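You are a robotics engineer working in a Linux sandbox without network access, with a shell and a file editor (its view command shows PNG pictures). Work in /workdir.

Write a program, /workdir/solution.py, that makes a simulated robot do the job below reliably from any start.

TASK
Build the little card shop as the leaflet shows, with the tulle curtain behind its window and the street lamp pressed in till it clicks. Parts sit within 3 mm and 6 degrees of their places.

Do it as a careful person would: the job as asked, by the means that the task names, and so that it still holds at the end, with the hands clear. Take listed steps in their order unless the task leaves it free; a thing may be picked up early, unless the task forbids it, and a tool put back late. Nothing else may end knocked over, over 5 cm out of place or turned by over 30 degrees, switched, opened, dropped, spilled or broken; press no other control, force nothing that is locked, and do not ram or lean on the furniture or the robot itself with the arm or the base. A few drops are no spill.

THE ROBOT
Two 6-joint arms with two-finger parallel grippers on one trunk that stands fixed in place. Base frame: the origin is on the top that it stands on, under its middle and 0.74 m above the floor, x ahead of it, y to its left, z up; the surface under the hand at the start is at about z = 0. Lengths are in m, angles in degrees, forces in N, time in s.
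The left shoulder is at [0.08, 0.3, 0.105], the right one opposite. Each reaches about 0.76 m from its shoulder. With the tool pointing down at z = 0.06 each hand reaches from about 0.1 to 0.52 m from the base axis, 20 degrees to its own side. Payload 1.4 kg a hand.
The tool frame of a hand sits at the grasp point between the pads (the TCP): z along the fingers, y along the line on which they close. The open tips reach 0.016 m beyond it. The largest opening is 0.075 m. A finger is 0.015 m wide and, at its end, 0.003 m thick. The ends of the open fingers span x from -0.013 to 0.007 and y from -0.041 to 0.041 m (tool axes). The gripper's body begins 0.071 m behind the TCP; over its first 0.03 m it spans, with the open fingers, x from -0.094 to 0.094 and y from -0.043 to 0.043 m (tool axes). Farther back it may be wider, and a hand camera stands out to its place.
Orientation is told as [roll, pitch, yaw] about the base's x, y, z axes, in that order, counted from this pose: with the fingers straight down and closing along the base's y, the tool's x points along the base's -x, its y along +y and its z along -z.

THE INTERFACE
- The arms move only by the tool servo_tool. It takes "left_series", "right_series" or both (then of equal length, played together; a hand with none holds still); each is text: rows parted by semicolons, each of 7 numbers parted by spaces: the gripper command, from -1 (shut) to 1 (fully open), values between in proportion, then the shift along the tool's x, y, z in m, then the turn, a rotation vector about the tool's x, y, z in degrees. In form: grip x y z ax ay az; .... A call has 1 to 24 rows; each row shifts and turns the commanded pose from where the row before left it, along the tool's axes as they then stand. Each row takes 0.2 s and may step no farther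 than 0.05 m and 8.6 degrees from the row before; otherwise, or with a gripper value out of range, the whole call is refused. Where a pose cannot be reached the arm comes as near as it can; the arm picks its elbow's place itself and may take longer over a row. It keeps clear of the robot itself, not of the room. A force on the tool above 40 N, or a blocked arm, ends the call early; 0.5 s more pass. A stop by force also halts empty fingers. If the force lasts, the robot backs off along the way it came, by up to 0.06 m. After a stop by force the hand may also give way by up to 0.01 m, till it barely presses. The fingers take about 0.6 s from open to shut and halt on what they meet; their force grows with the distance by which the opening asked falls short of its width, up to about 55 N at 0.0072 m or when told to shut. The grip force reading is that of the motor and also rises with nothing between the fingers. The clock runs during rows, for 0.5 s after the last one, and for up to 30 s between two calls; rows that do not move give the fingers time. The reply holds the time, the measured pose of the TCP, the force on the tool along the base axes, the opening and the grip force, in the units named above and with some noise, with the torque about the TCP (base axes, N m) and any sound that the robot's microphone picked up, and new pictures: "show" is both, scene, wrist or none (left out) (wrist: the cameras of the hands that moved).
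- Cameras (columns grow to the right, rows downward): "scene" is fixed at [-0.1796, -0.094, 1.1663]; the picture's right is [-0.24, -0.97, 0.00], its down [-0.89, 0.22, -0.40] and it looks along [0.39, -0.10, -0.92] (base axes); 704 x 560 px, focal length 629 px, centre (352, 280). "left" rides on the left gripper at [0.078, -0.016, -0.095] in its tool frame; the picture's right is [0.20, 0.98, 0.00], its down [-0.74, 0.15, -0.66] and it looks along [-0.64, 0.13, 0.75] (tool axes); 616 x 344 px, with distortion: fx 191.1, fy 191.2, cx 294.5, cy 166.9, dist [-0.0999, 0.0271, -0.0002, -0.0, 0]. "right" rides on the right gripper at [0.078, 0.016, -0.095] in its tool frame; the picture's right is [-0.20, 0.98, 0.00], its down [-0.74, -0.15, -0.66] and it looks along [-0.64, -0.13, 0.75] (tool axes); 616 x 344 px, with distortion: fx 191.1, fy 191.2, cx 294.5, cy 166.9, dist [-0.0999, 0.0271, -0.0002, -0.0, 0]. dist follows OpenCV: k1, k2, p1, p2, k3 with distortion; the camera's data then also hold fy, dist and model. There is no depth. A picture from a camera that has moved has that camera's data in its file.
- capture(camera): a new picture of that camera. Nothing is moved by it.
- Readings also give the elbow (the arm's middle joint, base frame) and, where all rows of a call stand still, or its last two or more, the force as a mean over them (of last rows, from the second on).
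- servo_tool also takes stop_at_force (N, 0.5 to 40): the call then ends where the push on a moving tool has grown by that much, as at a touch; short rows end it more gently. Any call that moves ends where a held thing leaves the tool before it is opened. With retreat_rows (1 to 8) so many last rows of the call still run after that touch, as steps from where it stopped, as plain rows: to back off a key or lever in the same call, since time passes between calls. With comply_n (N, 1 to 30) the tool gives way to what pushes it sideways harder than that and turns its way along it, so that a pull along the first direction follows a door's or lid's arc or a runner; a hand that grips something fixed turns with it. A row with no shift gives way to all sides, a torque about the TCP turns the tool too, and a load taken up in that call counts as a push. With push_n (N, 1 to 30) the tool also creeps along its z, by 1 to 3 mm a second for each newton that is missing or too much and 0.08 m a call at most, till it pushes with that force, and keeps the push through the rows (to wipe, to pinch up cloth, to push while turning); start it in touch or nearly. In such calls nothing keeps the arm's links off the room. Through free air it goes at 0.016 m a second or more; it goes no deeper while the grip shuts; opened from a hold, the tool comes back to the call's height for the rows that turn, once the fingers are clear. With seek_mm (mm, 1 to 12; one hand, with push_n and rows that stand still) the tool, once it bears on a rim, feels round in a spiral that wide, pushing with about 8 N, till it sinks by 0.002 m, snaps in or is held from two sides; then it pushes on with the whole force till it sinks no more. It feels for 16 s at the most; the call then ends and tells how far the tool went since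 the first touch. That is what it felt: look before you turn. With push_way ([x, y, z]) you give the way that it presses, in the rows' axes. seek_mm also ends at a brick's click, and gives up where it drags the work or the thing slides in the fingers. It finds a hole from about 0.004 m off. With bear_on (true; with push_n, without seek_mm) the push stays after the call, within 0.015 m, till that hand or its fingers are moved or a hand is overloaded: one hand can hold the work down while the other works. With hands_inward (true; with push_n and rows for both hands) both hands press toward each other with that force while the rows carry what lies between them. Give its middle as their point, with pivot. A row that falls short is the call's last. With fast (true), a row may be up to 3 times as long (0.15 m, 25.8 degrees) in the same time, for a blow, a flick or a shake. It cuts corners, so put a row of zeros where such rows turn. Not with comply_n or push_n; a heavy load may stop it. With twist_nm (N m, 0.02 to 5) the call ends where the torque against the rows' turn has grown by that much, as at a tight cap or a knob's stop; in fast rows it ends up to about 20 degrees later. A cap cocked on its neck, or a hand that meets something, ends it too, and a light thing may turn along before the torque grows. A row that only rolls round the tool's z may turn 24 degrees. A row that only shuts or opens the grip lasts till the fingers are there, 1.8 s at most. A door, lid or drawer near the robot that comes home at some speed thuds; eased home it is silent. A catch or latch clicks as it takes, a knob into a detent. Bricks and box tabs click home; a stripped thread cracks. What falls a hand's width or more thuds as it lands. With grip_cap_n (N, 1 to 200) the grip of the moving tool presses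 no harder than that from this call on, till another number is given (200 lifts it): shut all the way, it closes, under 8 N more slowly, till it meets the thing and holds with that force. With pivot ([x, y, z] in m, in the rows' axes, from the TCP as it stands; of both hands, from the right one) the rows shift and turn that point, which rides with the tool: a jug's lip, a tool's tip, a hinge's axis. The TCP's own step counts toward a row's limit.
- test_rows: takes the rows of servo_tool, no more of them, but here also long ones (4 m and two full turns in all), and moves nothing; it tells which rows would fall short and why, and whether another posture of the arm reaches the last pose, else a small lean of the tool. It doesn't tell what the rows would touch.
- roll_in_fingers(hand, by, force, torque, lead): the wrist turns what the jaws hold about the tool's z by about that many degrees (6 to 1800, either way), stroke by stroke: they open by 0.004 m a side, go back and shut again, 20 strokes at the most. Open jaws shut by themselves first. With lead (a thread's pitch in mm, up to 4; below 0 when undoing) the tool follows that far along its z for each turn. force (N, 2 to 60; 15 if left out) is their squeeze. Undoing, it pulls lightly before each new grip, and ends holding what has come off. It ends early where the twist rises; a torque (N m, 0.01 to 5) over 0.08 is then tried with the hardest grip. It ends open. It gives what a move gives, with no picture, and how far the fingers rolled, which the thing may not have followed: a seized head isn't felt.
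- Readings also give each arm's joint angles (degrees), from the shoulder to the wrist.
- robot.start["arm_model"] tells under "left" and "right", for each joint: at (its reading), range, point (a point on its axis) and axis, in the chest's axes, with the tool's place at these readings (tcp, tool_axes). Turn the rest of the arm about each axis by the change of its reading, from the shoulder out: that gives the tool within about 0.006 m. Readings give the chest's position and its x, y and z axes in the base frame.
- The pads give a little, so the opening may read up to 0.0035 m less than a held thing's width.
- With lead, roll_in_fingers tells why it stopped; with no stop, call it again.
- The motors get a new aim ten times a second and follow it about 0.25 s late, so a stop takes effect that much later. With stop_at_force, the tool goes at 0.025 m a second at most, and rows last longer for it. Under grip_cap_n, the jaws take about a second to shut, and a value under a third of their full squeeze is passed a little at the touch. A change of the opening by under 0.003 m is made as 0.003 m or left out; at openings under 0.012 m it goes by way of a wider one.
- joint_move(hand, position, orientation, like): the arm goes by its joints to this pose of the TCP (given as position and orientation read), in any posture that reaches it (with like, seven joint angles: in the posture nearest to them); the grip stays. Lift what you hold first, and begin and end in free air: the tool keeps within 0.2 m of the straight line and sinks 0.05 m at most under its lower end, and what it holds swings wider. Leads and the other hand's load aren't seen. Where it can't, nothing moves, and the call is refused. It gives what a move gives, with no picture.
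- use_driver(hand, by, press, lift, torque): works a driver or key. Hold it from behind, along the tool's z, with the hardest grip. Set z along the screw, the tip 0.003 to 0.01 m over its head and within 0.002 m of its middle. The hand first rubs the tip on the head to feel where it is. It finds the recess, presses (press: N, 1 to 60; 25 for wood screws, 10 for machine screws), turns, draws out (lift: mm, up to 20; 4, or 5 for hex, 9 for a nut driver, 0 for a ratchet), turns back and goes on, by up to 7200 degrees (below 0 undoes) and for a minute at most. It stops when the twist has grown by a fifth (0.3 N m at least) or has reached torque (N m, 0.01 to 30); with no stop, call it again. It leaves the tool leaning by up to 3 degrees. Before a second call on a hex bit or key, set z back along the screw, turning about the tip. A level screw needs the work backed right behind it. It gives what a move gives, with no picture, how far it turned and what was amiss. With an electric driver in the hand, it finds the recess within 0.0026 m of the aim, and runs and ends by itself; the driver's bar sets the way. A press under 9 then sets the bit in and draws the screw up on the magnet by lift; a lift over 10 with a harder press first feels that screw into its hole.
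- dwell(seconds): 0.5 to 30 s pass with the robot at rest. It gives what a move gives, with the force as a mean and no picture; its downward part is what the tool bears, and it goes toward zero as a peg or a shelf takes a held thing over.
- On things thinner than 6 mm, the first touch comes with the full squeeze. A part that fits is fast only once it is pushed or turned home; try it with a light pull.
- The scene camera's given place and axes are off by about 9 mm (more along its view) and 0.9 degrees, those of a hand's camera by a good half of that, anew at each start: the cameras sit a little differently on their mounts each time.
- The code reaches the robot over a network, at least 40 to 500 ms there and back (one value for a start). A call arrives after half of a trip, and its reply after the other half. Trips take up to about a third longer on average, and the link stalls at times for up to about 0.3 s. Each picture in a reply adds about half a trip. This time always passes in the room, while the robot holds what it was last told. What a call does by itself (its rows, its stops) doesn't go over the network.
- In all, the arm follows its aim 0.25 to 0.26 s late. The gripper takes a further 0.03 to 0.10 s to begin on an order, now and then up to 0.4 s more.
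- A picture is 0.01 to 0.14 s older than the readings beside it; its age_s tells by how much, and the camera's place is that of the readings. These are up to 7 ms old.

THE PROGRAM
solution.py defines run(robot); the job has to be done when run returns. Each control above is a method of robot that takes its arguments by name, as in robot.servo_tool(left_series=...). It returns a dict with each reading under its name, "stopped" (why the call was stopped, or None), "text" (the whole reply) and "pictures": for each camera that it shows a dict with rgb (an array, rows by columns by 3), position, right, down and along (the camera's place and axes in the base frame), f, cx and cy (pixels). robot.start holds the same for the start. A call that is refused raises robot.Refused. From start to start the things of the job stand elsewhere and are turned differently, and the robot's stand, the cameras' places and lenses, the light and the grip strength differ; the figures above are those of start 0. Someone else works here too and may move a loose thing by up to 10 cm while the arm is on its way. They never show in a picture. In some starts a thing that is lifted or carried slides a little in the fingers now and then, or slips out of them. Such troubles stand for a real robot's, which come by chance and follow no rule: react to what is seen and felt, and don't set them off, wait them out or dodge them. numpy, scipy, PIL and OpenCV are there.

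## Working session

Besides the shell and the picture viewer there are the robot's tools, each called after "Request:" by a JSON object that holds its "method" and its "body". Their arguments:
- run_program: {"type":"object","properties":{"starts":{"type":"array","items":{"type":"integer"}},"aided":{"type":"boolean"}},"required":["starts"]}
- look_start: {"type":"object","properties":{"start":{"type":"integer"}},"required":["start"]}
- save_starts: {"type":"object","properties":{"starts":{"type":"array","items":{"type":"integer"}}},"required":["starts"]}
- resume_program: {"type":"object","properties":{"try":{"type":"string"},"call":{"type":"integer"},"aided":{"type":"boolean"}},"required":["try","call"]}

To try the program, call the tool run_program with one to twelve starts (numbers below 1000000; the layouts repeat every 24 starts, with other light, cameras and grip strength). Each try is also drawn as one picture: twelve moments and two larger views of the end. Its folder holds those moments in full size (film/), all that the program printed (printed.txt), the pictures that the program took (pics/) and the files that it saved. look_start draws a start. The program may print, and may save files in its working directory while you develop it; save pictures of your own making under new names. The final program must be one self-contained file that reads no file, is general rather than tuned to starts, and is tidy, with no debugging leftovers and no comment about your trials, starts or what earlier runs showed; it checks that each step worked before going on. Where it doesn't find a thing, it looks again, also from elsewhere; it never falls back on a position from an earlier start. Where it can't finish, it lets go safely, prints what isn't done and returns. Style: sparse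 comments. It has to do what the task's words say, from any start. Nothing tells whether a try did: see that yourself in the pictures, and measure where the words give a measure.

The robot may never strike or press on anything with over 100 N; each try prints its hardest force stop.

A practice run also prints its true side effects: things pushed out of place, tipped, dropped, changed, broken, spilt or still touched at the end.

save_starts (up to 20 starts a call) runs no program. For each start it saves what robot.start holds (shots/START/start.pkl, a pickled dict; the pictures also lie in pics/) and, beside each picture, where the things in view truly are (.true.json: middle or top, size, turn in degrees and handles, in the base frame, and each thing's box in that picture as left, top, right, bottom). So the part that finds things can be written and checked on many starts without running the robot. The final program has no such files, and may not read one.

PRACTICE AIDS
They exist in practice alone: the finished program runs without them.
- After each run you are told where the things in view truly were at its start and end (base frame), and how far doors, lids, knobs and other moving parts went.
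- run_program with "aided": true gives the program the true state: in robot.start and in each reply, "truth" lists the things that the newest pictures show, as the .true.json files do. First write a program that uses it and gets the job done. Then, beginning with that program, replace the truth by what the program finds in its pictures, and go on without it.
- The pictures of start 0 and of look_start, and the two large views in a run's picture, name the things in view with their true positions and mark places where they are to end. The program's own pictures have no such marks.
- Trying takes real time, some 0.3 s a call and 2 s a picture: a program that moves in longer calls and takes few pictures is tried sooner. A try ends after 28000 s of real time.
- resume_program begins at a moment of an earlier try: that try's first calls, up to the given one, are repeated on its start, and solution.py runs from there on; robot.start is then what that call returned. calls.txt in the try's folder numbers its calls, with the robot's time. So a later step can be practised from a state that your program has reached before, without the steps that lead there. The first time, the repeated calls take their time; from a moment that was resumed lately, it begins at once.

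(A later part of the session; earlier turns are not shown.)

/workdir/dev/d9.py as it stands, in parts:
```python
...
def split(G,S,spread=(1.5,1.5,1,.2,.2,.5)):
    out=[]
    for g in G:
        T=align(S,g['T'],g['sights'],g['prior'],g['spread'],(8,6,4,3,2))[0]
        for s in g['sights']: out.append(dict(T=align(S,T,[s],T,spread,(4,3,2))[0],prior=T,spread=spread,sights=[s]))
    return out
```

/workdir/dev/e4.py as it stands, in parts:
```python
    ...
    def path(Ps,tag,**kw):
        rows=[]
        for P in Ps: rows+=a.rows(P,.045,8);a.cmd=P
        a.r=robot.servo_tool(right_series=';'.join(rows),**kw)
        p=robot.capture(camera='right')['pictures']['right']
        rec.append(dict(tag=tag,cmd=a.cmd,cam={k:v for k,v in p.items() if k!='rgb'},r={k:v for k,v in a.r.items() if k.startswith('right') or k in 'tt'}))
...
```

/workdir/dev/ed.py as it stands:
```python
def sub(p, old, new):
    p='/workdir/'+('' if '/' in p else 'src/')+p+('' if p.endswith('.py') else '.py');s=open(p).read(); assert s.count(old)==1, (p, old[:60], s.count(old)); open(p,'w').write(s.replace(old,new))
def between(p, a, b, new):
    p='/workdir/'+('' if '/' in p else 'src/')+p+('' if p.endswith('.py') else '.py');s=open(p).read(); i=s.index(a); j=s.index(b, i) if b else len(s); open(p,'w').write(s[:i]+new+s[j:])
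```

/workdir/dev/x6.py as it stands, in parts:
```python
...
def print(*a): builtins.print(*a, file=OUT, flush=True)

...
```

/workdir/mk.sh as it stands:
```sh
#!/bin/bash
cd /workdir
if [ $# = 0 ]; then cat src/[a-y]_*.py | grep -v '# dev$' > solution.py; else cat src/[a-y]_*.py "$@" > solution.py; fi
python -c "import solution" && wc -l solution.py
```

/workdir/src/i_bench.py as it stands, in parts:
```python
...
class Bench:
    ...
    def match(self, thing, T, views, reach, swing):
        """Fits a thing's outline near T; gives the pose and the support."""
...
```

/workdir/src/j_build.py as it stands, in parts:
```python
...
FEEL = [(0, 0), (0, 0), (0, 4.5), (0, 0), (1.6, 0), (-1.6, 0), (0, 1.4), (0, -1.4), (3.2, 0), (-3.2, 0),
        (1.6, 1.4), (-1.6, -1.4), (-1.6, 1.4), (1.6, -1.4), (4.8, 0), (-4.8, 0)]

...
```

```bash
cd /workdir && python - <<'E'
import sys;sys.path.insert(0,'dev')
from ed import *
sub('j_build',"(1.6, 1.4), (-1.6, -1.4), (-1.6, 1.4), (1.6, -1.4), (4.8, 0), (-4.8, 0)]","(1.6, 1.4), (-1.6, -1.4), (-1.6, 1.4), (1.6, -1.4), (3.2, 1.4), (-3.2, -1.4), (-3.2, 1.4), (3.2, -1.4),\n        (4.8, 0), (-4.8, 0)]")
E
./mk.sh dev/hook.py dev/x6.py; cat dev/tmp/s1.py; grep -l "left the\|slipped\|leaves\|no longer" runs/0[3-6]*/dev.txt | wc -l;  grep -h "^Trouble\|^Stopping" runs/04[5-9]*/dev.txt runs/05*/dev.txt runs/060*/dev.txt runs/064*/dev.txt | cut -c1-150 | sed 's/row [0-9]*//' | sort | uniq -c | sort -rn | head -60
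```

```text
2303 solution.py
import glob,re
tot=0;n=0
for f in sorted(glob.glob('/workdir/runs/0*/dev.txt')+glob.glob('/workdir/runs/0[012]*/printed.txt')):
    t=open(f).read();c=len(re.findall(r'\n== ',t));tot+=c;n+=c>0
    for m in re.finditer(r'call (\d+) stopped in row (\d+)[^\n]*left the tool',t):
        pre=t[:m.start()];name=(re.findall(r'== (.*?) cost',pre) or ['?'])[-1]
        if name!='?': print(f.split('/')[3],name,'call',m[1],'row',m[2],'carry#',len(re.findall(r'\n== ',pre))+1,'| prev:',re.sub(' +',' ',pre.split('\n')[-2])[:50])
print(tot,n)
30
     16 Trouble with the dress form: no grasp will do.
     14 Trouble with the lamp: the hand did not get where it was sent.
     12 Trouble with the sign: the fingers did not close on it.
     11 Trouble with the lamp: the fingers did not close on it.
     11 Trouble with the dress form: dropped.
     11 Trouble with the counter: dropped.
     10 Trouble with the roof: the roof is nowhere to be seen.
     10 Trouble with the right pot: the right pot is not where it was.
     10 Trouble with the left pot: dropped.
     10 Trouble with the lamp: dropped.
      9 Trouble with the right pot: dropped.
      9 Trouble with the front wall: stopped in  (right hand): the force on the tool changed by as much as was asked; the commanded pose now lies on the 
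      8 Trouble with the left pot: no grasp will do.
      8 Trouble with the front wall: the front wall is nowhere to be seen.
      7 Trouble with the left pot: the hand did not get where it was sent.
      7 Trouble with the dress form: the dress form is not where it was.
      6 Trouble with the roof: dropped.
      6 Trouble with the right pot: the hand did not get where it was sent.
      6 Trouble with the right pot: no grasp will do.
      6 Trouble with the rear wall: no grasp will do.
      6 Trouble with the lamp: the lamp is nowhere to be seen.
      6 Trouble with the lamp: no grasp will do.
      6 Trouble with the counter: the hand did not get where it was sent.
      6 Trouble with the counter: the counter is nowhere to be seen.
      6 Trouble with the counter: no grasp will do.
      6 Trouble with the chimney: dropped.
      6 Stopping: end.
      5 Trouble with the right pot: it would not go in.
      4 Trouble with the left pot: the left pot is not where it was.
      4 Trouble with the lamp: the lamp is not where it was.
      4 Trouble with the front wall: the rack is not where it was.
      3 Trouble with the roof: the roof is not where it was.
      3 Trouble with the left pot: the hand did not get to it.
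      3 Trouble with the left pot: stopped in  (right hand): the held thing left the tool; the commanded pose is now the measured one.
      3 Trouble with the lamp: stopped in  (right hand): the held thing left the tool; the commanded pose is now the measured one.
      3 Trouble with the lamp: it did not click.
      3 Trouble with the front wall: it would not go in.
      3 Trouble with the dress form: stopped in  (right hand): the held thing left the tool; the commanded pose is now the measured one.
      3 Trouble with the counter: the counter is not where it was.
      3 Stopping: the lamp could not be set in.
      3 Stopping: the front wall could not be set in.
      2 Trouble with the sign: stopped in  (right hand): the held thing left the tool; the commanded pose is now the measured one.
      2 Trouble with the roof: no grasp will do.
      2 Trouble with the rear wall: dropped.
      2 Trouble with the left wall: dropped.
      2 Trouble with the lamp: the plinth is not where it was.
      2 Trouble with the gate: dropped.
      2 Trouble with the front wall: stopped in  (right hand): the held thing left the tool; the commanded pose is now the measured one.
      2 Trouble with the front wall: dropped.
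      2 Trouble with the curtain: it would not go in.
      2 Trouble with the curtain: dropped.
      2 Stopping: the sign could not be set in.
      2 Stopping: the roof could not be set in.
      2 Stopping: the dress form could not be set in.
      1 Trouble with the roof: stopped in  (right hand): the held thing left the tool; the commanded pose is now the measured one.
      1 Trouble with the roof: it would not go in.
      1 Trouble with the right wall: stopped in  (right hand): the force on the tool changed by as much as was asked; the commanded pose now lies on the
      1 Trouble with the right pot: the fingers did not close on it.
      1 Trouble with the right pot: stopped in  (right hand): the held thing left the tool; the commanded pose is now the measured one.
      1 Trouble with the right pot: out of reach.
```

Request:
{"method": "run_program", "body": {"starts": [96,97,98,99,100,101,102,103], "aided": true}}

```text
start 96: the program ran to its end; ended at 1288 s after 697 calls; force stops 0; side effects: none; picture: runs/065_start96/film.png
truly, at the start (base frame, m): shop plinth middle [0.283, -0.46, 0.051], turned 77.0 degrees; striped rear wall middle [0.426, -0.176, 0.048], turned -84.0 degrees; short side wall middle [0.263, -0.232, 0.048], turned -84.0 degrees; short side wall middle [0.31, -0.147, 0.048], turned -84.0 degrees; shop front wall middle [0.37, -0.181, 0.048], turned -84.0 degrees; tulle curtain middle [0.207, -0.238, 0.045], turned -84.0 degrees; little dress form middle [0.214, -0.752, 0.035], turned -139.0 degrees; little shop counter middle [0.105, -0.516, 0.017], turned 70.0 degrees; little rose pot middle [0.427, -0.527, 0.016], turned -77.0 degrees; little rose pot middle [0.248, -0.633, 0.016], turned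 -7.0 degrees; lattice roof middle [0.383, -0.73, 0.023], turned 74.0 degrees; roof sign middle [0.253, -0.148, 0.024], turned -84.0 degrees; brick chimney middle [0.087, -0.613, 0.017], turned 20.0 degrees; little street lamp middle [0.149, -0.628, 0.038], turned 76.0 degrees; blue house page middle [0.37, 0.245, 0.005], turned -92.0 degrees; slotted panel stand middle [0.313, -0.187, 0.009], turned -84.0 degrees
truly, at the end (base frame, m): shop plinth middle [0.282, -0.459, 0.051], turned 76.0 degrees; striped rear wall middle [0.222, -0.444, 0.058], turned 77.0 degrees; short side wall middle [0.247, -0.525, 0.058], turned 167.0 degrees; shop front wall middle [0.304, -0.464, 0.058], turned 76.0 degrees; tulle curtain middle [0.297, -0.435, 0.047], turned -104.0 degrees; arched gate middle [0.312, -0.505, 0.042], turned -105.0 degrees; little dress form middle [0.275, -0.431, 0.043], turned -48.0 degrees; little rose pot middle [0.34, -0.467, 0.024], turned -150.0 degrees; little rose pot middle [0.35, -0.428, 0.024], turned -50.0 degrees; lattice roof middle [0.263, -0.454, 0.118], turned 77.0 degrees; roof sign middle [0.26, -0.47, 0.149], turned 78.0 degrees; brick chimney middle [0.271, -0.419, 0.148], turned 77.0 degrees; little street lamp middle [0.322, -0.551, 0.046], turned 7.0 degrees; blue house page middle [0.37, 0.245, 0.005], turned -92.0 degrees; scrapbook leaflet middle [0.579, 0.38, 0.133], turned -90.0 degrees; card shop leaflet middle [0.579, -0.388, 0.133], turned -89.0 degrees

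start 97: the program ran to its end; ended at 1328 s after 878 calls; force stops 0; side effects: none; picture: runs/065_start97/film.png
truly, at the start (base frame, m): shop plinth middle [0.328, -0.378, 0.051], turned -7.0 degrees; striped rear wall middle [0.435, -0.175, 0.048], turned -90.0 degrees; short side wall middle [0.267, -0.215, 0.048], turned -90.0 degrees; short side wall middle [0.323, -0.135, 0.048], turned -90.0 degrees; shop front wall middle [0.379, -0.175, 0.048], turned -90.0 degrees; tulle curtain middle [0.211, -0.215, 0.045], turned -90.0 degrees; arched gate middle [0.21, -0.125, 0.04], turned -90.0 degrees; little dress form middle [0.085, -0.629, 0.035], turned -158.0 degrees; little shop counter middle [0.104, -0.511, 0.017], turned 31.0 degrees; little rose pot middle [0.164, -0.466, 0.016], turned -161.0 degrees; little rose pot middle [0.152, -0.688, 0.016], turned 151.0 degrees; lattice roof middle [0.307, -0.584, 0.023], turned -94.0 degrees; roof sign middle [0.266, -0.13, 0.024], turned -90.0 degrees; brick chimney middle [0.372, -0.759, 0.017], turned -132.0 degrees; little street lamp middle [0.235, -0.758, 0.038], turned 58.0 degrees; blue house page middle [0.37, 0.245, 0.005], turned -92.0 degrees
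truly, at the end (base frame, m): shop plinth middle [0.328, -0.378, 0.051], turned -7.0 degrees; shop front wall middle [0.325, -0.4, 0.058], turned -7.0 degrees; tulle curtain middle [0.352, -0.389, 0.047], turned 173.0 degrees; arched gate middle [0.285, -0.412, 0.042], turned 172.0 degrees; little rose pot middle [0.366, -0.441, 0.024], turned 146.0 degrees; little rose pot middle [0.327, -0.436, 0.024], turned 70.0 degrees; lattice roof middle [0.33, -0.358, 0.118], turned -8.0 degrees; roof sign middle [0.314, -0.356, 0.149], turned 171.0 degrees; brick chimney middle [0.365, -0.363, 0.148], turned -98.0 degrees; little street lamp middle [0.241, -0.427, 0.046], turned -66.0 degrees; blue house page middle [0.37, 0.245, 0.005], turned -92.0 degrees; scrapbook leaflet middle [0.579, 0.38, 0.133], turned -90.0 degrees; back cover middle [0.23, 0.38, 0.035], turned -90.0 degrees; shop-front cover middle [0.218, 0.2, 0.006], turned -88.0 degrees; pink house page middle [0.37, 0.515, 0.005], turned -88.0 degrees; brass thumb nut middle [0.27, 0.08, 0.006], turned 90.0 degrees

start 98: the program ran to its end; ended at 1394 s after 797 calls; force stops 0; side effects: none; picture: runs/065_start98/film.png
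truly, at the start (base frame, m): shop plinth middle [0.256, -0.348, 0.051], turned -97.0 degrees; striped rear wall middle [0.438, -0.128, 0.048], turned -90.0 degrees; short side wall middle [0.27, -0.168, 0.048], turned -90.0 degrees; short side wall middle [0.326, -0.088, 0.048], turned -90.0 degrees; shop front wall middle [0.382, -0.128, 0.048], turned -90.0 degrees; tulle curtain middle [0.214, -0.168, 0.045], turned -90.0 degrees; arched gate middle [0.212, -0.078, 0.04], turned -90.0 degrees; little shop counter middle [0.402, -0.458, 0.017], turned 118.0 degrees; little rose pot middle [0.44, -0.37, 0.016], turned 174.0 degrees; little rose pot middle [0.073, -0.577, 0.016], turned 152.0 degrees; lattice roof middle [0.381, -0.652, 0.023], turned -106.0 degrees; roof sign middle [0.268, -0.083, 0.024], turned -90.0 degrees; brick chimney middle [0.233, -0.552, 0.017], turned 106.0 degrees; little street lamp middle [0.277, -0.646, 0.038], turned 87.0 degrees; blue house page middle [0.37, 0.295, 0.005], turned -92.0 degrees; card shop leaflet middle [0.581, -0.356, 0.133], turned -87.0 degrees
truly, at the end (base frame, m): shop plinth middle [0.257, -0.348, 0.051], turned -98.0 degrees; shop front wall middle [0.235, -0.344, 0.058], turned -98.0 degrees; arched gate middle [0.223, -0.304, 0.042], turned 83.0 degrees; little rose pot middle [0.192, -0.385, 0.024], turned 122.0 degrees; little rose pot middle [0.198, -0.345, 0.024], turned -172.0 degrees; lattice roof middle [0.276, -0.351, 0.118], turned -99.0 degrees; roof sign middle [0.279, -0.336, 0.149], turned 80.0 degrees; brick chimney middle [0.27, -0.386, 0.148], turned 81.0 degrees; little street lamp middle [0.208, -0.26, 0.046], turned 168.0 degrees; blue house page middle [0.37, 0.295, 0.005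], turned -92.0 degrees; shop-front cover middle [0.218, 0.25, 0.006], turned -88.0 degrees; scrapbook leaflet middle [0.579, 0.43, 0.133], turned -90.0 degrees; brass thumb nut middle [0.27, 0.13, 0.006], turned 90.0 degrees; back cover middle [0.23, 0.43, 0.035], turned -90.0 degrees; wooden spacer bead middle [0.218, 0.14, 0.005], turned 90.0 degrees; brass thumb nut middle [0.27, 0.074, 0.006], turned 90.0 degrees

start 99: the program ran to its end; ended at 1081 s after 726 calls; force stops 0; side effects: none; picture: runs/065_start99/film.png
truly, at the start (base frame, m): shop plinth middle [0.2, -0.493, 0.051], turned 176.0 degrees; striped rear wall middle [0.435, -0.275, 0.048], turned -90.0 degrees; short side wall middle [0.267, -0.315, 0.048], turned -90.0 degrees; short side wall middle [0.323, -0.235, 0.048], turned -90.0 degrees; shop front wall middle [0.379, -0.275, 0.048], turned -90.0 degrees; tulle curtain middle [0.211, -0.315, 0.045], turned -90.0 degrees; arched gate middle [0.21, -0.225, 0.04], turned -90.0 degrees; little dress form middle [0.224, -0.716, 0.035], turned 14.0 degrees; little shop counter middle [0.321, -0.671, 0.017], turned -24.0 degrees; little rose pot middle [0.424, -0.438, 0.016], turned -68.0 degrees; little rose pot middle [0.432, -0.492, 0.016], turned -14.0 degrees; lattice roof middle [0.401, -0.835, 0.023], turned 90.0 degrees; roof sign middle [0.266, -0.23, 0.024], turned -90.0 degrees; brick chimney middle [0.096, -0.761, 0.017], turned 21.0 degrees; little street lamp middle [0.302, -0.727, 0.038], turned 119.0 degrees; slotted panel stand middle [0.322, -0.275, 0.009], turned -90.0 degrees
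truly, at the end (base frame, m): shop plinth middle [0.199, -0.493, 0.051], turned 176.0 degrees; short side wall middle [0.126, -0.507, 0.058], turned -94.0 degrees; shop front wall middle [0.201, -0.471, 0.058], turned 176.0 degrees; tulle curtain middle [0.174, -0.483, 0.047], turned -5.0 degrees; arched gate middle [0.24, -0.457, 0.042], turned 177.0 degrees; little rose pot middle [0.157, -0.432, 0.024], turned -71.0 degrees; little rose pot middle [0.197, -0.434, 0.024], turned 176.0 degrees; lattice roof middle [0.198, -0.513, 0.118], turned 175.0 degrees; roof sign middle [0.214, -0.515, 0.149], turned -6.0 degrees; brick chimney middle [0.164, -0.51, 0.148], turned -5.0 degrees; little street lamp middle [0.283, -0.439, 0.046], turned 104.0 degrees; pink house page middle [0.37, 0.415, 0.005], turned -88.0 degrees; scrapbook leaflet middle [0.579, 0.28, 0.133], turned -90.0 degrees; blue house page middle [0.37, 0.145, 0.005], turned -92.0 degrees; back cover middle [0.23, 0.28, 0.035], turned -90.0 degrees; slotted panel stand middle [0.322, -0.275, 0.009], turned -90.0 degrees

start 100: the program ran to its end; ended at 1349 s after 1399 calls; force stops 0; side effects: none; picture: runs/065_start100/film.png
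truly, at the start (base frame, m): shop plinth middle [0.337, -0.335, 0.051], turned 175.0 degrees; striped rear wall middle [0.41, -0.138, 0.048], turned -95.0 degrees; short side wall middle [0.239, -0.164, 0.048], turned -95.0 degrees; short side wall middle [0.301, -0.089, 0.048], turned -95.0 degrees; shop front wall middle [0.354, -0.133, 0.048], turned -95.0 degrees; tulle curtain middle [0.183, -0.159, 0.045], turned -95.0 degrees; arched gate middle [0.189, -0.069, 0.04], turned -95.0 degrees; little dress form middle [0.095, -0.414, 0.035], turned 62.0 degrees; little shop counter middle [0.26, -0.564, 0.017], turned -137.0 degrees; little rose pot middle [0.145, -0.435, 0.016], turned -12.0 degrees; little rose pot middle [0.057, -0.574, 0.016], turned -46.0 degrees; lattice roof middle [0.374, -0.565, 0.023], turned 82.0 degrees; roof sign middle [0.245, -0.079, 0.024], turned -95.0 degrees; brick chimney middle [0.195, -0.534, 0.017], turned 122.0 degrees; little street lamp middle [0.194, -0.576, 0.038], turned 107.0 degrees; blue house page middle [0.37, 0.295, 0.005], turned -92.0 degrees
truly, at the end (base frame, m): shop plinth middle [0.337, -0.335, 0.051], turned 174.0 degrees; short side wall middle [0.263, -0.348, 0.058], turned 84.0 degrees; shop front wall middle [0.339, -0.313, 0.058], turned 173.0 degrees; tulle curtain middle [0.312, -0.325, 0.047], turned 174.0 degrees; arched gate middle [0.378, -0.301, 0.042], turned 175.0 degrees; little rose pot middle [0.297, -0.273, 0.024], turned 131.0 degrees; little rose pot middle [0.337, -0.277, 0.024], turned 97.0 degrees; lattice roof middle [0.334, -0.355, 0.118], turned 173.0 degrees; roof sign middle [0.349, -0.357, 0.149], turned 172.0 degrees; brick chimney middle [0.299, -0.351, 0.148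], turned 172.0 degrees; little street lamp middle [0.423, -0.284, 0.046], turned -156.0 degrees; blue house page middle [0.37, 0.295, 0.005], turned -92.0 degrees; shop-front cover middle [0.218, 0.25, 0.006], turned -88.0 degrees; slotted panel stand middle [0.296, -0.129, 0.009], turned -95.0 degrees; scrapbook leaflet middle [0.579, 0.43, 0.133], turned -90.0 degrees; brass thumb nut middle [0.27, 0.13, 0.006], turned 90.0 degrees

start 101: the program ran to its end; ended at 1523 s after 814 calls; force stops 0; side effects: none; picture: runs/065_start101/film.png
truly, at the start (base frame, m): shop plinth middle [0.273, -0.293, 0.051], turned -85.0 degrees; striped rear wall middle [0.441, -0.077, 0.048], turned -92.0 degrees; short side wall middle [0.272, -0.111, 0.048], turned -92.0 degrees; short side wall middle [0.331, -0.033, 0.048], turned -92.0 degrees; shop front wall middle [0.385, -0.075, 0.048], turned -92.0 degrees; tulle curtain middle [0.216, -0.11, 0.045], turned -92.0 degrees; arched gate middle [0.218, -0.02, 0.04], turned -92.0 degrees; little dress form middle [0.436, -0.237, 0.035], turned 81.0 degrees; little shop counter middle [0.036, -0.523, 0.017], turned 68.0 degrees; little rose pot middle [0.155, -0.595, 0.016], turned 168.0 degrees; little rose pot middle [0.155, -0.358, 0.016], turned -4.0 degrees; lattice roof middle [0.374, -0.571, 0.023], turned -94.0 degrees; roof sign middle [0.273, -0.026, 0.024], turned -92.0 degrees; brick chimney middle [0.444, -0.319, 0.017], turned -46.0 degrees; little street lamp middle [0.271, -0.547, 0.038], turned 110.0 degrees; blue house page middle [0.37, 0.345, 0.005], turned -92.0 degrees
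truly, at the end (base frame, m): shop plinth middle [0.273, -0.293, 0.051], turned -87.0 degrees; striped rear wall middle [0.335, -0.29, 0.058], turned 93.0 degrees; shop front wall middle [0.251, -0.294, 0.058], turned -87.0 degrees; arched gate middle [0.232, -0.257, 0.042], turned 92.0 degrees; little rose pot middle [0.215, -0.302, 0.024], turned -161.0 degrees; little rose pot middle [0.218, -0.342, 0.024], turned -62.0 degrees; lattice roof middle [0.293, -0.291, 0.118], turned -86.0 degrees; roof sign middle [0.292, -0.276, 0.149], turned -85.0 degrees; brick chimney middle [0.295, -0.326, 0.148], turned 4.0 degrees; little street lamp middle [0.209, -0.216, 0.046], turned -125.0 degrees; blue house page middle [0.37, 0.345, 0.005], turned -92.0 degrees; brass thumb nut middle [0.27, 0.18, 0.006], turned 90.0 degrees; shop-front cover middle [0.218, 0.3, 0.006], turned -88.0 degrees; wooden spacer bead middle [0.218, 0.19, 0.005], turned 90.0 degrees; brass thumb nut middle [0.27, 0.124, 0.006], turned 90.0 degrees; scrapbook leaflet middle [0.579, 0.48, 0.133], turned -90.0 degrees

start 102: the program ran to its end; ended at 1685 s after 924 calls; force stops 0; side effects: none; picture: runs/065_start102/film.png
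truly, at the start (base frame, m): shop plinth middle [0.285, -0.32, 0.051], turned -90.0 degrees; striped rear wall middle [0.414, -0.07, 0.048], turned -86.0 degrees; short side wall middle [0.249, -0.122, 0.048], turned -86.0 degrees; short side wall middle [0.299, -0.038, 0.048], turned -86.0 degrees; shop front wall middle [0.358, -0.074, 0.048], turned -86.0 degrees; tulle curtain middle [0.193, -0.125, 0.045], turned -86.0 degrees; arched gate middle [0.185, -0.036, 0.04], turned -86.0 degrees; little dress form middle [0.417, -0.288, 0.035], turned 30.0 degrees; little shop counter middle [0.154, -0.274, 0.017], turned 148.0 degrees; little rose pot middle [0.344, -0.517, 0.016], turned 39.0 degrees; little rose pot middle [0.286, -0.51, 0.016], turned -66.0 degrees; lattice roof middle [0.382, -0.674, 0.023], turned 83.0 degrees; roof sign middle [0.242, -0.037, 0.024], turned -86.0 degrees; brick chimney middle [0.136, -0.518, 0.017], turned 112.0 degrees; little street lamp middle [0.246, -0.641, 0.038], turned 111.0 degrees; blue house page middle [0.37, 0.345, 0.005], turned -92.0 degrees
truly, at the end (base frame, m): shop plinth middle [0.284, -0.32, 0.051], turned -88.0 degrees; short side wall middle [0.306, -0.392, 0.058], turned -178.0 degrees; shop front wall middle [0.263, -0.321, 0.058], turned -88.0 degrees; arched gate middle [0.245, -0.284, 0.042], turned 90.0 degrees; little rose pot middle [0.227, -0.328, 0.024], turned -141.0 degrees; little rose pot middle [0.227, -0.368, 0.024], turned -81.0 degrees; lattice roof middle [0.304, -0.319, 0.118], turned -87.0 degrees; roof sign middle [0.304, -0.303, 0.149], turned 93.0 degrees; brick chimney middle [0.306, -0.355, 0.148], turned -177.0 degrees; little street lamp middle [0.222, -0.242, 0.046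], turned -160.0 degrees; blue house page middle [0.37, 0.345, 0.005], turned -92.0 degrees; brass thumb nut middle [0.27, 0.18, 0.006], turned 90.0 degrees; shop-front cover middle [0.218, 0.3, 0.006], turned -88.0 degrees; wooden spacer bead middle [0.218, 0.19, 0.005], turned 90.0 degrees; brass thumb nut middle [0.27, 0.124, 0.006], turned 90.0 degrees; scrapbook leaflet middle [0.579, 0.48, 0.133], turned -90.0 degrees

start 103: the program ran to its end; ended at 1567 s after 947 calls; force stops 0; side effects: none; picture: runs/065_start103/film.png
truly, at the start (base frame, m): shop plinth middle [0.277, -0.409, 0.051], turned -91.0 degrees; striped rear wall middle [0.441, -0.2, 0.048], turned -90.0 degrees; short side wall middle [0.273, -0.24, 0.048], turned -90.0 degrees; short side wall middle [0.329, -0.16, 0.048], turned -90.0 degrees; shop front wall middle [0.385, -0.2, 0.048], turned -90.0 degrees; tulle curtain middle [0.217, -0.24, 0.045], turned -90.0 degrees; arched gate middle [0.215, -0.15, 0.04], turned -90.0 degrees; little dress form middle [0.254, -0.595, 0.035], turned 125.0 degrees; little shop counter middle [0.142, -0.502, 0.017], turned -58.0 degrees; little rose pot middle [0.352, -0.561, 0.016], turned -112.0 degrees; little rose pot middle [0.399, -0.486, 0.016], turned -54.0 degrees; lattice roof middle [0.365, -0.708, 0.023], turned -90.0 degrees; roof sign middle [0.271, -0.155, 0.024], turned -90.0 degrees; brick chimney middle [0.058, -0.53, 0.017], turned 61.0 degrees; little street lamp middle [0.219, -0.68, 0.038], turned 113.0 degrees; blue house page middle [0.37, 0.245, 0.005], turned -92.0 degrees
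truly, at the end (base frame, m): shop plinth middle [0.276, -0.408, 0.051], turned -92.0 degrees; shop front wall middle [0.254, -0.407, 0.058], turned -92.0 degrees; tulle curtain middle [0.267, -0.434, 0.047], turned 89.0 degrees; arched gate middle [0.239, -0.368, 0.042], turned 87.0 degrees; little rose pot middle [0.216, -0.452, 0.024], turned -129.0 degrees; little rose pot middle [0.218, -0.412, 0.024], turned -146.0 degrees; lattice roof middle [0.296, -0.409, 0.118], turned -91.0 degrees; roof sign middle [0.296, -0.392, 0.149], turned -90.0 degrees; brick chimney middle [0.295, -0.444, 0.148], turned 179.0 degrees; little street lamp middle [0.219, -0.326, 0.046], turned -163.0 degrees; blue house page middle [0.37, 0.245, 0.005], turned -92.0 degrees; scrapbook leaflet middle [0.579, 0.38, 0.133], turned -90.0 degrees; back cover middle [0.23, 0.38, 0.035], turned -90.0 degrees; shop-front cover middle [0.218, 0.2, 0.006], turned -88.0 degrees; pink house page middle [0.37, 0.515, 0.005], turned -88.0 degrees; brass thumb nut middle [0.27, 0.08, 0.006], turned 90.0 degrees
```

```bash
cd /workdir; python dev/sum.py 065 | cut -c1-700; python dev/tmp/s1.py; cat dev/sum.py
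```

```text
start100 BAD curtain [0, -2, 0] t4 | BAD curtain [0, -6, 0] t11 | The curtain redo | BAD curtain [0, -6, 0] t11 | The curtain redo | The shop is built. | t 1348.8 MB 388 cpu 184
start101 The curtain redo | BAD curtain [0, 7, 0] t11 | The curtain redo | T:sign: stopped in row 4 (right hand): the held thing left the tool; the commanded pose is | BAD sign [-2, -1, 0] t4 | The sign redo | The shop is built. | t 1521.8 MB 379 cpu 61
start102 BAD curtain [0, -7, 0] t11 | The curtain redo | T:roof: the roof is not where it was. | BAD sign [1, -1, 0] t5 | The sign redo | The shop is built. | t 1683.7 MB 401 cpu 68
start103 BAD curtain [0, -6, 0] t11 | The curtain redo | BAD curtain [0, -7, 0] t11 | The curtain redo | BAD curtain [0, 7, 0] t11 | The curtain redo | front wall x6 | slid front wall[-0.75 4.25 5.75] | T:front wall: stopped in row 14 (right hand): the force on the tool changed by as much as  | slid roof[ 0. 3.5 -1.25] | The shop is built. | t 1566.2 MB 409 cpu 65
start96 right pot x4 | The shop is built. | t 1286.1 MB 379 cpu 49
start97 BAD curtain [-1, 6, 0] t11 | The curtain redo | gate x11 | The sign redo | The shop is built. | t 1327.1 MB 377 cpu 54
start98 T:counter: the counter is not where it was. | The shop is built. | t 1392.6 MB 378 cpu 77
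start99 rear wall x5 | slid front wall[ 0. 3. -4.75] | slid chimney[ 0. 2.5 -0.25] | The shop is built. | t 1079.9 MB 375 cpu 50
021_start0 roof call 551 row 5 carry# 13 | prev:  locate roof 138 0.62 [ 378.63 -727.29 1.76 74.61]
022_start7 sign call 562 row 10 carry# 15 | prev:  take [-0.41 0.12 0.34 0.03 0.11 -0.02] [-0.28 0. 
022_start9 counter call 106 row 8 carry# 2 | prev:  plinth [ 207.84 -431.42 0.35 85.38] [ 70. 341.14 
033_start17 rear wall call 217 row 6 carry# 5 | prev:  gap 1.9 force 58 call 216
034_start20 counter call 98 row 8 carry# 2 | prev:  take [ 0.37 -0.07 0.38 0.21 -0.23 0.01] [ 0.37 -0
034_start20 counter call 808 row 9 carry# 30 | prev:  gap 37.1 force 57 call 804
034_start20 counter call 997 row 1 carry# 37 | prev:  load 264 0.08 0.51 [-1. 12.5 1. ] SLID
043_start36 lamp call 843 row 7 carry# 20 | prev:  take [-1.19 -0.44 -0.93 1.12 0.61 -0.07] [-1.19 -
047_start34 left pot call 435 row 5 carry# 10 | prev:  take [ 3.22 0.11 0.34 0.07 -0.22 -0. ] [ 3.22 0.1
049_start46 lamp call 724 row 1 carry# 12 | prev:  press 13 [ -1.67 0.89 27.92 177.58 -24.77 13.91] 
049_start59 lamp call 548 row 1 carry# 12 | prev:  press 18 [ -0.73 -2.66 28.28 177.31 23.37 2.11] F
050_start51 counter call 113 row 8 carry# 2 | prev:  plinth [ 190.92 -492.67 0.18 175.57] [ 62. 324.35
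050_start59 lamp call 567 row 1 carry# 12 | prev:  press 18 [ -0.27 -1.53 28.71 177.81 23.12 0.9 ] F
051_start50 lamp call 584 row 2 carry# 11 | prev:  press 23 [ -2.17 -3.25 26.32 172.97 45.88 -0.11] 
052_start53 dress form call 237 row 4 carry# 6 | prev:  take [-0.26 0.7 0.64 1.46 -1.06 0.26] [-0.26 0.7 
054_start57 front wall call 1017 row 8 carry# 16 | prev:  locate rack 208 0.51 [ 301.27 -204.37 -0.05 -83.5
054_start62 lamp call 635 row 1 carry# 15 | prev:  press 28 [ -0.54 2.77 24.99 -173.48 -45.51 -2.86]
054_start63 rear wall call 259 row 4 carry# 6 | prev:  take [0.06 0.19 0.47 0.15 0.04 0.15] [ 0.75 0. 0.
054_start64 lamp call 614 row 3 carry# 13 | prev:  press 8 [ -0.43 0.9 29.9 -89.32 154.53 -3.7 ] F [
055_start57 roof call 644 row 4 carry# 5 | prev:  take [-0.37 0.74 -0.5 0.07 0.09 0.58] [-0.37 0.74
056_start66 dress form call 144 row 8 carry# 3 | prev:  plinth [ 280.64 -322.21 -0.29 -90.81] [106. 601.2
057_start68 dress form call 405 row 8 carry# 6 | prev:  plinth [ 253.46 -310.42 -0.02 70.26] [ 99. 604.91
057_start69 lamp call 765 row 2 carry# 15 | prev:  press 18 [ -1.86 -1.62 27.69 23.38 178.44 -1.14] 
057_start69 lamp call 766 row 1 carry# 15 | prev:  !! call 765 stopped in row 2 (right hand): the he
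057_start73 lamp call 534 row 1 carry# 12 | prev:  press 13 [ 2.75 -0.09 29.18 -45.51 172.94 -0.77] 
057_start73 sign call 637 row 12 carry# 15 | prev:  take [ 0.78 0.07 -1.08 0.02 -0.03 -0.02] [ 1.12 0
059_start11 lamp call 987 row 1 carry# 22 | prev:  press 18 [ 2.87 0.41 28.9 21.09 178.62 1.55] F [0
059_start11 sign call 1092 row 12 carry# 25 | prev:  take [-1.2 0.2 -0.15 0.05 -0.09 -0. ] [-0.81 0. -
059_start12 left pot call 756 row 8 carry# 19 | prev:  take [ 0.48 -0.32 0.52 0.2 -0.18 0. ] [ 0.48 -0.3
059_start12 lamp call 1006 row 1 carry# 26 | prev:  press 18 [ -1.56 -2.33 28.53 171.46 49.62 1.55] F
059_start7 lamp call 744 row 7 carry# 18 | prev:  take [-0.52 0.19 0.52 0.73 -0.13 0.08] [-0.52 0.1
059_start8 left pot call 736 row 4 carry# 15 | prev:  take [ 0.18 -0.17 1.98 0.24 0.35 0.05] [ 0.18 -0.
059_start9 right pot call 698 row 9 carry# 19 | prev:  gap 21.5 force 50 call 693
060_start80 lamp call 811 row 2 carry# 13 | prev:  press 18 [ 0.4 -1.23 27.66 -23.29 177.46 -0.68] F
060_start83 lamp call 1669 row 1 carry# 17 | prev:  press 13 [ 1.4 -1.14 29.22 177.2 23.42 -0.99] F [
063_start16 dress form call 386 row 14 carry# 9 | prev:  gap 17.4 force 50 call 383
063_start16 chimney call 1355 row 12 carry# 29 | prev:  gap 17.2 force 50 call 1352
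064_start88 front wall call 853 row 18 carry# 15 | prev:  lower 91 [ 0.16 0.56 85. -0.29 1.24 0.13] F [-1.2
065_start100 lamp call 1253 row 2 carry# 14 | prev:  press 13 [ 0.96 2.04 28.22 -68.64 -166.35 0.37] F
065_start101 sign call 756 row 4 carry# 17 | prev:  locate roof 195 0.72 [ 285.42 -296.45 95.02 -87.1
065_start99 lamp call 589 row 1 carry# 12 | prev:  press 13 [ -1.11 -0.22 28.11 69.79 -165.89 -0.2 ]
2240 142
import sys,glob,re
for f in sorted(glob.glob('/workdir/runs/%03d_*start*/dev.txt'%int(sys.argv[1]))):
    if len(sys.argv)>2 and f.split('start')[1].split('/')[0] not in sys.argv[2:]: continue
    t=open(f).read();out=[];last=None;name=''
    for l in t.split('\n'):
        if l.startswith('=='): name=l[3:].split(' cost')[0];tries=0;cur=len(out);out.append('')
        if re.match(r'   lower (-2|75|-4|2) ',l) and name:
            tries+=1
            if tries>2: out[cur]='%s x%d'%(name,tries)
        if 'SLID' in l: out.append('slid '+name+re.sub(' +',' ',l[l.index('['):-5]))
        if '!! call' in l and 'snap' not in l and 'left the' not in l and 'stopped' not in l: out.append('!'+re.sub(r'.*\(row \d+: |.*\[','',l)[:22])
        m=re.match(r' (examine|clicked) ?(.*?) ?([\d.]+ \[.*?\])? ?TRUE \[(.*?)\] tilt (\d+)',l)
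        if m:
            v=[float(x) for x in m[4].split()]
            if max(map(abs,v[:2]))>2.4 or abs(v[2])>1.6 or int(m[5])>3: out.append('BAD %s %s t%s'%(m[2] or 'lamp',[round(x) for x in v[:3]],m[5]))
        if l and not l.startswith((' ','==')): out.append(l.replace('Trouble with the ','T:').replace(' does not stand right; it is taken again.',' redo')[:90]);last=l
    o2=[]
    for o in out:
        if o and (not o2 or o2[-1]!=o): o2.append(o)
    print(f.split('/')[3][4:],' | '.join(o2))
```

```bash
cd /workdir && grep -v "plinth\|locate" runs/065_start100/dev.txt | cut -c1-200 | grep "==\|examine\|redo\|taken\|wedge\|Trouble"; echo; grep -n "" runs/065_start103/dev.txt | cut -c1-200 | awk '/== front wall/{f=1} f{print}' | head -70
```

```text
== counter cost 2.2 tilt -30 [ 7.  0. 31.] to [-34.  34.  16.] pic 39 call 93
 examine counter 0.64 [-0.5 -0.6  0.2  0.2  0.1 -0.1] TRUE [  0.8    1.24   0.   179.  ] tilt 0 pic 47 1
== dress form cost 4.3 tilt -10 [ 0.  0. 63.] to [26. 14. 16.] pic 47 call 728
 examine dress form 0.51 [ 0.4 -0.6  0.1  0.2 -0.3 -0. ] TRUE [ -0.15   0.31  -0.   -29.  ] tilt 0 pic 55 1
== curtain cost 1.0 tilt -10 [18.  0. 77.] to [26. -8. 16.] pic 55 call 764
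   wedge [ 0.05 -0.39  1.38  0.34  0.11 -1.92] F [0.8, -1.7, 0.5]
 examine curtain 0.55 [-0.7 -2.9  0.   2.  -0.1 -0.6] TRUE [ 0.22 -2.32 -0.    0.  ] tilt 4 pic 69 7
== rear wall cost 0.2 tilt -10 [ 0.  0. 66.] to [  0.  62. 101.] pic 69 call 814
 examine rear wall 0.53 [ 0.  -0.3  0.   0.3 -0.  -0.2] TRUE [ 0.48  0.39  0.   -1.  ] tilt 0 pic 77 1
== left wall cost 3.5 tilt 5 [10.  0. 70.] to [-72.  20. 101.] pic 77 call 852
 examine left wall 0.70 [-0.  -0.2  0.   0.2  0.  -0.3] TRUE [ 0.56 -0.36 -0.    0.  ] tilt 0 pic 85 1
== right wall cost 2.1 tilt -10 [ 0.  0. 70.] to [ 72.  20. 101.] pic 85 call 886
 examine right wall 0.67 [ 0.  -0.3 -0.   0.2 -0.   0.1] TRUE [   0.24    0.66   -0.   -180.  ] tilt 0 pic 93 1
== gate cost 2.3 tilt -30 [ 0.  0. 60.] to [-38. -39.  16.] pic 93 call 926
   wedge [ 1.02 -0.33  0.15 -0.37 -0.01  2.62] F [-0.7, 1.4, 1.4]
 examine gate 0.51 [ 0.1 -1.   0.1  0.5  0.2  0.6] TRUE [ 0.88 -0.09 -0.    1.  ] tilt 0 pic 103 3
 examine curtain 0.62 [-0.1  1.5 -0.7 11.5 -0.1  0.1] TRUE [-0.35 -6.4   0.    0.  ] tilt 11 pic 109 6
The curtain does not stand right; it is taken again.
 examine gate 0.44 [-0.1  0.9  0.4  2.   0.3 -0.7] TRUE [ 0.88 -0.09 -0.    1.  ] tilt 0 pic 115 6
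== curtain cost 3.5 tilt -15 [18.  0. 77.] to [26. -8. 16.] pic 115 call 998
   wedge [ 0.07  0.79 -0.21  0.4  -0.06 -1.52] F [-1.1, -0.8, 1.8]
 examine curtain 0.58 [-1.1  0.4  0.6 11.  -0.6 -0.3] TRUE [-0.35 -6.4  -0.    0.  ] tilt 11 pic 126 7
The curtain does not stand right; it is taken again.
== curtain cost 3.5 tilt -10 [18.  0. 77.] to [26. -8. 16.] pic 126 call 1034
   wedge [-0.04 -0.84  0.   -0.54  0.05  2.31] F [0.0, 1.1, 1.2]
 examine curtain 0.61 [ 0.5  0.2 -0.1 -0.9 -0.2  0.8] TRUE [-0.09  0.67  0.    1.  ] tilt 1 pic 133 3
 examine curtain 0.58 [ 0.4 -2.   1.1 -1.6  0.   1. ] TRUE [-0.09  0.67  0.    1.  ] tilt 1 pic 135 2
 examine gate 0.50 [ 0.8 -0.6  0.2 -1.5  0.2  0.1] TRUE [ 0.78  0.9  -0.    1.  ] tilt 0 pic 137 2
== front wall cost 1.1 tilt -10 [-17.   0.  76.] to [  0. -22. 101.] pic 137 call 1080
 examine front wall 0.59 [-0.1  0.4  0.   0.4  0.2 -0.1] TRUE [ 0.31 -0.09 -0.   -1.  ] tilt 0 pic 145 1
== left pot cost 1.3 tilt -0 [ 0.  0. 27.] to [  6. -58.  16.] pic 145 call 1124
 examine left pot 0.61 [-0.3  0.3  0.  -0.1 -0.1  0. ] TRUE [  0.06   0.32  -0.   -77.  ] tilt 0 pic 153 1
== right pot cost 1.3 tilt -0 [ 0.  0. 27.] to [ 46. -58.  16.] pic 153 call 1164
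 examine right pot 0.45 [-0.1  0.1  0.   0.  -0.  -0. ] TRUE [  0.26   0.52   0.   -43.  ] tilt 0 pic 161 1
== lamp cost 0.7 tilt -0 [ 0.  0. 23.] to [-80. -60.  16.] pic 161 call 1198
 examine curtain 0.77 [ 0.3 -0.6  0.1 -1.   0.   0.4] TRUE [-0.09  0.67 -0.    1.  ] tilt 0 pic 172 2
 examine gate 0.32 [0.1 0.1 0.2 2.1 0.3 0.2] TRUE [ 0.78  0.9  -0.    1.  ] tilt 0 pic 178 6
== roof cost 0.1 tilt -5 [ 0.  0. 47.] to [  0.  20. 101.] pic 179 call 1284
 examine roof 0.77 [ 1.4 -0.4  0.6 -0.1  0.1  0. ] TRUE [ 1.89  0.31 -0.    0.  ] tilt 0 pic 187 1
== chimney cost 1.1 tilt -10 [ 0.  0. 33.] to [35.  0. 46.] pic 187 call 1323
 examine chimney 0.47 [-0.   1.  -0.2 -0.2  0.2 -0.1] TRUE [ 0.47  1.   -0.01  0.07] tilt 0 pic 195 1
== sign cost 1.5 tilt -10 [ 0.  0. 34.] to [-16.   0.  46.] pic 195 call 1354
   wedge [-0.09  1.32 -2.43  0.14  0.18 -2.81] F [1.9, -0.5, 1.7]
 examine sign 0.63 [ 0.4  0.2 -0.2 -0.7  0.3 -2.2] TRUE [-0.    0.31 -0.18 -1.98] tilt 0 pic 205 3

137:== front wall cost 5.3 tilt -10 [-32.   0.  76.] to [  0. -22. 101.] pic 140 call 508
138:   locate rack 140 0.74 [ 333.3  -202.27   -0.11  -90.05]
139:   locate rack 141 0.72 [ 333.55 -202.13   -0.19  -90.03]
140:   take [ 1.42 -0.11 -0.98 -0.24 -0.07  0.03] [ 1.17  0.   -0.96  0.   -0.06  0.  ]
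141:   gap 2.3 force 59 call 519
142:   load 144 0.47 0.63 [-0.75  4.25  5.75] SLID
143:   plinth [ 281.48 -410.16   -0.15  -92.63] [ 46.   150.91  74.96  38.     6.54]
144:   plinth [ 282.29 -409.32   -0.09  -92.35] [ 46.   130.11  54.7   34.     6.77]
145:   plinth [ 282.13 -410.22   -0.09  -92.5 ] [ 44.   161.64  59.33  35.     6.61]
146:   lower 75 [-0.23 -0.23 80.23  1.11 -0.41 -0.11] F [-0.4, 0.2, 4.6]
147:   lower 99 [-0.   -0.94 97.87  4.78 -1.46  0.09] F [0.9, 1.2, 0.9]
148:   lower 75 [ 0.95  0.44 80.17  1.02 -0.31 -0.03] F [1.0, 0.7, 5.5]
149:   lower 99 [ 0.85 -2.42 97.63  4.02 -1.31 -0.14] F [-0.3, -1.1, -1.5]
150:   lower 75 [ 0.02  6.1  80.21  0.82 -0.38  0.21] F [0.3, -0.4, 3.6]
151:   lower 89 [ 0.41  4.32 88.34  1.48 -0.52 -0.1 ] F [1.3, -0.1, 1.3]
152:   plinth [ 281.93 -410.06   -0.02  -92.52] [ 44.   132.39  56.64  37.     8.42]
153:   lower 75 [-1.62  0.99 74.54 -0.12  0.19  0.07] F [0.3, 0.7, 1.1]
154:   !! call 569 stopped in row 14 (right hand): the force on the tool changed by as much as was asked; the commanded pose now lies on the row's line, as far along as the tool got ["stopped in row 1
155:Trouble with the front wall: stopped in row 14 (right hand): the force on the tool changed by as much as was asked; the commanded pose now lies on the row's line, as far along as the tool got.
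156: recover 569 148
157:   lower 91 [-2.15  2.66 90.2   2.03 -0.81 -0.22] F [0.4, 0.9, -0.7]
158:   locate rack 148 0.83 [ 333.08 -199.62   -0.07  -89.95]
159:   locate rack 149 0.83 [ 333.71 -200.4    -0.01  -89.97]
160:   locate rack 150 0.82 [ 333.62 -200.13    0.08  -89.92]
161:   lower 2 [ 0.36 -1.45 10.12 -0.78  0.33 -0.01] F [2.0, 0.9, 7.4]
162:   lower 26 [ 0.53 -2.56 28.85 -0.42  0.01 -0.1 ] F [-1.7, -1.1, -0.6]
163:   lower 2 [ 0.33 -0.56  1.2   0.07  0.08  0.03] F [2.3, 0.7, 0.4]
164:   lower -3 [-0.09 -0.69 -1.1   0.07  0.08  0.03] F [0.8, 0.4, 2.6]
165:   press 6 [-0.99 -0.67 -1.78  0.09  0.38  0.02] F [1.0, 0.9, 7.2]
166:   locate rack 157 0.59 [ 333.64 -201.11   -0.37  -90.04]
167: examine front wall 0.55 [ 1.7  0.3  1.   4.9 -0.  -0.3]  pic 158 7
168: examine curtain 0.82 [ 0.6  0.1  0.3 -0.5  0.2  0.8] TRUE [  0.3   -0.09   0.   180.  ] tilt 0 pic 160 2
169: examine gate 0.62 [ 0.1  0.4 -0.1 -0.3 -0.  -1.2] TRUE [ -0.68   0.63   0.   179.  ] tilt 0 pic 162 2
170:== front wall cost 4.7 tilt -25 [-32.   0.  76.] to [  0. -22. 101.] pic 162 call 640
171:   locate rack 162 0.68 [ 333.98 -201.21   -0.13  -90.11]
172:   locate rack 163 0.69 [ 334.08 -201.47   -0.05  -90.13]
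173:   take [-0.78  0.16 -1.3   0.24  0.1  -0.09] [-0.32  0.   -1.29  0.    0.09  0.  ]
174:   gap 2.3 force 59 call 651
175:   plinth [ 281.17 -410.41   -0.3   -92.68] [ 42.   132.56  55.13  30.     5.96]
176:   plinth [ 281.84 -409.02   -0.13  -92.28] [ 40.   127.98  49.96  32.     5.15]
177:   plinth [ 282.09 -409.46   -0.03  -92.35] [ 42.   111.05  53.15  30.     6.06]
178:   lower 75 [-0.97 -0.3  76.19  0.09 -0.11  0.09] F [0.5, -0.4, 0.6]
179:   lower -3 [-0.59  0.15  0.3   0.27 -0.22 -0.03] F [0.9, 0.4, 6.7]
180:   press 6 [-2.93  0.73 -0.51  0.29  0.18  0.19] F [-0.2, -1.6, 8.8]
181: examine front wall 0.71 [ 0.2  0.1  0.1 -0.1  0.1  0.2] TRUE [-0.23 -0.02  0.    0.  ] tilt 0 pic 170 1
182:== left pot cost 1.4 tilt -0 [ 0.  0. 27.] to [  6. -58.  16.] pic 170 call 685
183:   locate left pot 170 0.67 [ 405.14 -488.21    0.29   -0.  ]
184:   locate left pot 171 0.71 [ 405.3  -488.37    0.33   -0.  ]
185:   take [-0.28 -0.16  0.72  0.78  0.36 -0.  ] [-0.28 -0.16  0.72  0.78  0.36 -0.  ]
186:   gap 21.2 force 59 call 700
187:   plinth [ 281.64 -409.68   -0.05  -92.46] 0.84
188:   plinth [ 282.33 -410.3    -0.12  -92.47] 0.78
189:   plinth [ 282.68 -409.73    0.1   -92.31] 0.78
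190:   lower -2 [-0.09 -0.32  0.01  0.01 -0.25 -0.03] F [-0.3, 0.2, 3.7]
191:   press 6 [-0.23 -0.83 -0.21 -0.25 -0.37 -0.03] F [-1.6, 0.7, 7.9]
192: examine left pot 0.67 [-0.6 -0.7  0.1  0.1 -0.1 -0. ] TRUE [ -0.98   0.14  -0.   -54.  ] tilt 0 pic 178 1
193:== right pot cost 1.6 tilt 5 [ 0.  0. 27.] to [ 46. -58.  16.] pic 178 call 726
194:   locate right pot 178 0.68 [ 356.88 -562.91    0.2    -0.  ]
195:   locate right pot 179 0.66 [ 357.53 -562.93    0.2    -0.  ]
196:   take [-0.08 -0.13  0.09  0.07 -0.01 -0.  ] [-0.08 -0.13  0.09  0.07 -0.01 -0.  ]
197:   gap 21.5 force 59 call 738
198:   plinth [ 282.05 -409.55   -0.16  -92.46] 0.81
199:   plinth [ 282.49 -410.39   -0.22  -92.37] 0.72
200:   plinth [ 282.18 -410.66   -0.19  -92.43] 0.7
201:   lower -2 [-0.64  0.46  0.24 -0.38 -0.25  0.32] F [0.2, 0.1, 3.1]
202:   press 6 [-1.66 -0.03 -0.08 -0.58 -0.02  0.42] F [0.2, -1.1, 8.9]
203: examine right pot 0.58 [ 0.2  1.5 -0.1 -0.2 -0.  -0. ] TRUE [  0.07  -0.43  -0.   -37.  ] tilt 0 pic 186 1
204:== lamp cost 1.0 tilt -0 [ 0.  0. 23.] to [-80. -60.  16.] pic 186 call 766
205:   locate lamp 186 0.75 [ 223.37 -680.64    0.31   -0.  ]
206:   locate lamp 187 0.62 [ 224.66 -680.48    0.32   -0.  ]
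```

```bash
cd /workdir && cat > dev/tmp/h2.py <<'E'
import glob,re,numpy as np,sys
for name in ('curtain','gate','sign'):
    rows=[]
    for f in sorted(glob.glob('/workdir/runs/05[4-9]*/dev.txt')+glob.glob('/workdir/runs/06*/dev.txt')):
        for l in open(f):
            m=re.match(r' examine %s ([\d.]+) \[(.*?)\] TRUE \[(.*?)\] tilt (\d+) pic \d+ (\d+)'%name,l)
            if m:
                s=[float(x) for x in m[2].split()];t=[float(x) for x in m[3].split()]
                flip=-1 if abs(t[3])>90 else 1
                if int(m[4])<15 and abs(t[2])<2.5: rows.append((float(m[1]),s[1],s[3],t[1]*flip,int(m[4]),int(m[5])))
    a=np.array(rows)
    # the part's own frame may be turned by 180 against the truth's: use magnitudes
    print(name,len(a))
    h={'curtain':78,'gate':68,'sign':36}[name]
    for z in (h*.5,h*.75,h,h*1.5,h*2,h*3,1e4):
        lean=np.degrees(np.abs(a[:,1]-np.radians(a[:,2])*z)/z)
        k=a[:,4]<8
        e=lean-a[:,4]
        good=a[:,4]<=1;bad=a[:,4]>=3
        print('  z %.0f rms %.2f'%(z,np.sqrt((e[k]**2).mean())),'good: 90/97/max',np.percentile(lean[good],[90,97,100]).round(1),'bad: lowest',np.sort(lean[bad])[:8].round(1))
E
python dev/tmp/h2.py
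```

```text
curtain 234
  z 39 rms 1.10 good: 90/97/max [2.  2.6 3.4] bad: lowest [2.  3.2 3.4 3.9 4.2 4.3 5.4 5.9]
  z 58 rms 0.74 good: 90/97/max [1.5 1.9 2.8] bad: lowest [2.2 2.9 3.1 3.7 3.9 4.  4.8 5. ]
  z 78 rms 0.64 good: 90/97/max [1.3 1.8 2.5] bad: lowest [2.3 2.3 2.9 3.7 3.8 4.  4.1 4.5]
  z 117 rms 0.62 good: 90/97/max [1.3 1.7 2.2] bad: lowest [1.8 2.5 2.8 3.4 3.6 3.7 3.9 4.2]
  z 156 rms 0.66 good: 90/97/max [1.3 1.7 2.1] bad: lowest [1.5 2.5 2.7 3.1 3.5 3.6 3.6 4.3]
  z 234 rms 0.71 good: 90/97/max [1.4 1.7 2. ] bad: lowest [1.2 2.6 2.6 2.7 3.3 3.4 3.5 4.1]
  z 10000 rms 0.87 good: 90/97/max [1.6 1.9 2.2] bad: lowest [0.7 2.  2.5 2.7 2.7 3.3 3.4 3.6]
gate 189
  z 34 rms 1.12 good: 90/97/max [1.9 2.7 3.7] bad: lowest [4.4 9.  9.  9.8]
  z 51 rms 0.95 good: 90/97/max [1.8 2.5 2.9] bad: lowest [ 4.5  9.5  9.8 10.2]
  z 68 rms 0.88 good: 90/97/max [1.7 2.2 2.9] bad: lowest [ 4.5  9.7 10.2 10.4]
  z 102 rms 0.83 good: 90/97/max [1.6 2.1 3.2] bad: lowest [ 4.6 10.  10.6 10.7]
  z 136 rms 0.82 good: 90/97/max [1.6 2.1 3.3] bad: lowest [ 4.6 10.1 10.8 10.8]
  z 204 rms 0.82 good: 90/97/max [1.6 2.1 3.4] bad: lowest [ 4.6 10.2 10.9 11. ]
  z 10000 rms 0.83 good: 90/97/max [1.6 2.1 3.6] bad: lowest [ 4.7 10.5 11.1 11.4]
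sign 54
  z 18 rms 2.55 good: 90/97/max [4.  5.  6.6] bad: lowest [1.7 1.9 3.9 4.4]
  z 27 rms 2.08 good: 90/97/max [3.1 3.9 7. ] bad: lowest [1.8 3.5 3.5 5.9]
  z 36 rms 1.92 good: 90/97/max [2.7 3.7 7.1] bad: lowest [1.8 3.4 4.3 6.7]
  z 54 rms 1.82 good: 90/97/max [2.3 3.6 7.3] bad: lowest [1.9 3.2 5.1 7.4]
  z 72 rms 1.80 good: 90/97/max [2.3 3.5 7.4] bad: lowest [1.9 3.1 5.5 7.8]
  z 108 rms 1.80 good: 90/97/max [2.5 3.5 7.4] bad: lowest [1.9 3.1 5.9 8.2]
  z 10000 rms 1.86 good: 90/97/max [2.4 3.9 7.6] bad: lowest [2.  2.9 6.7 8.9]
```

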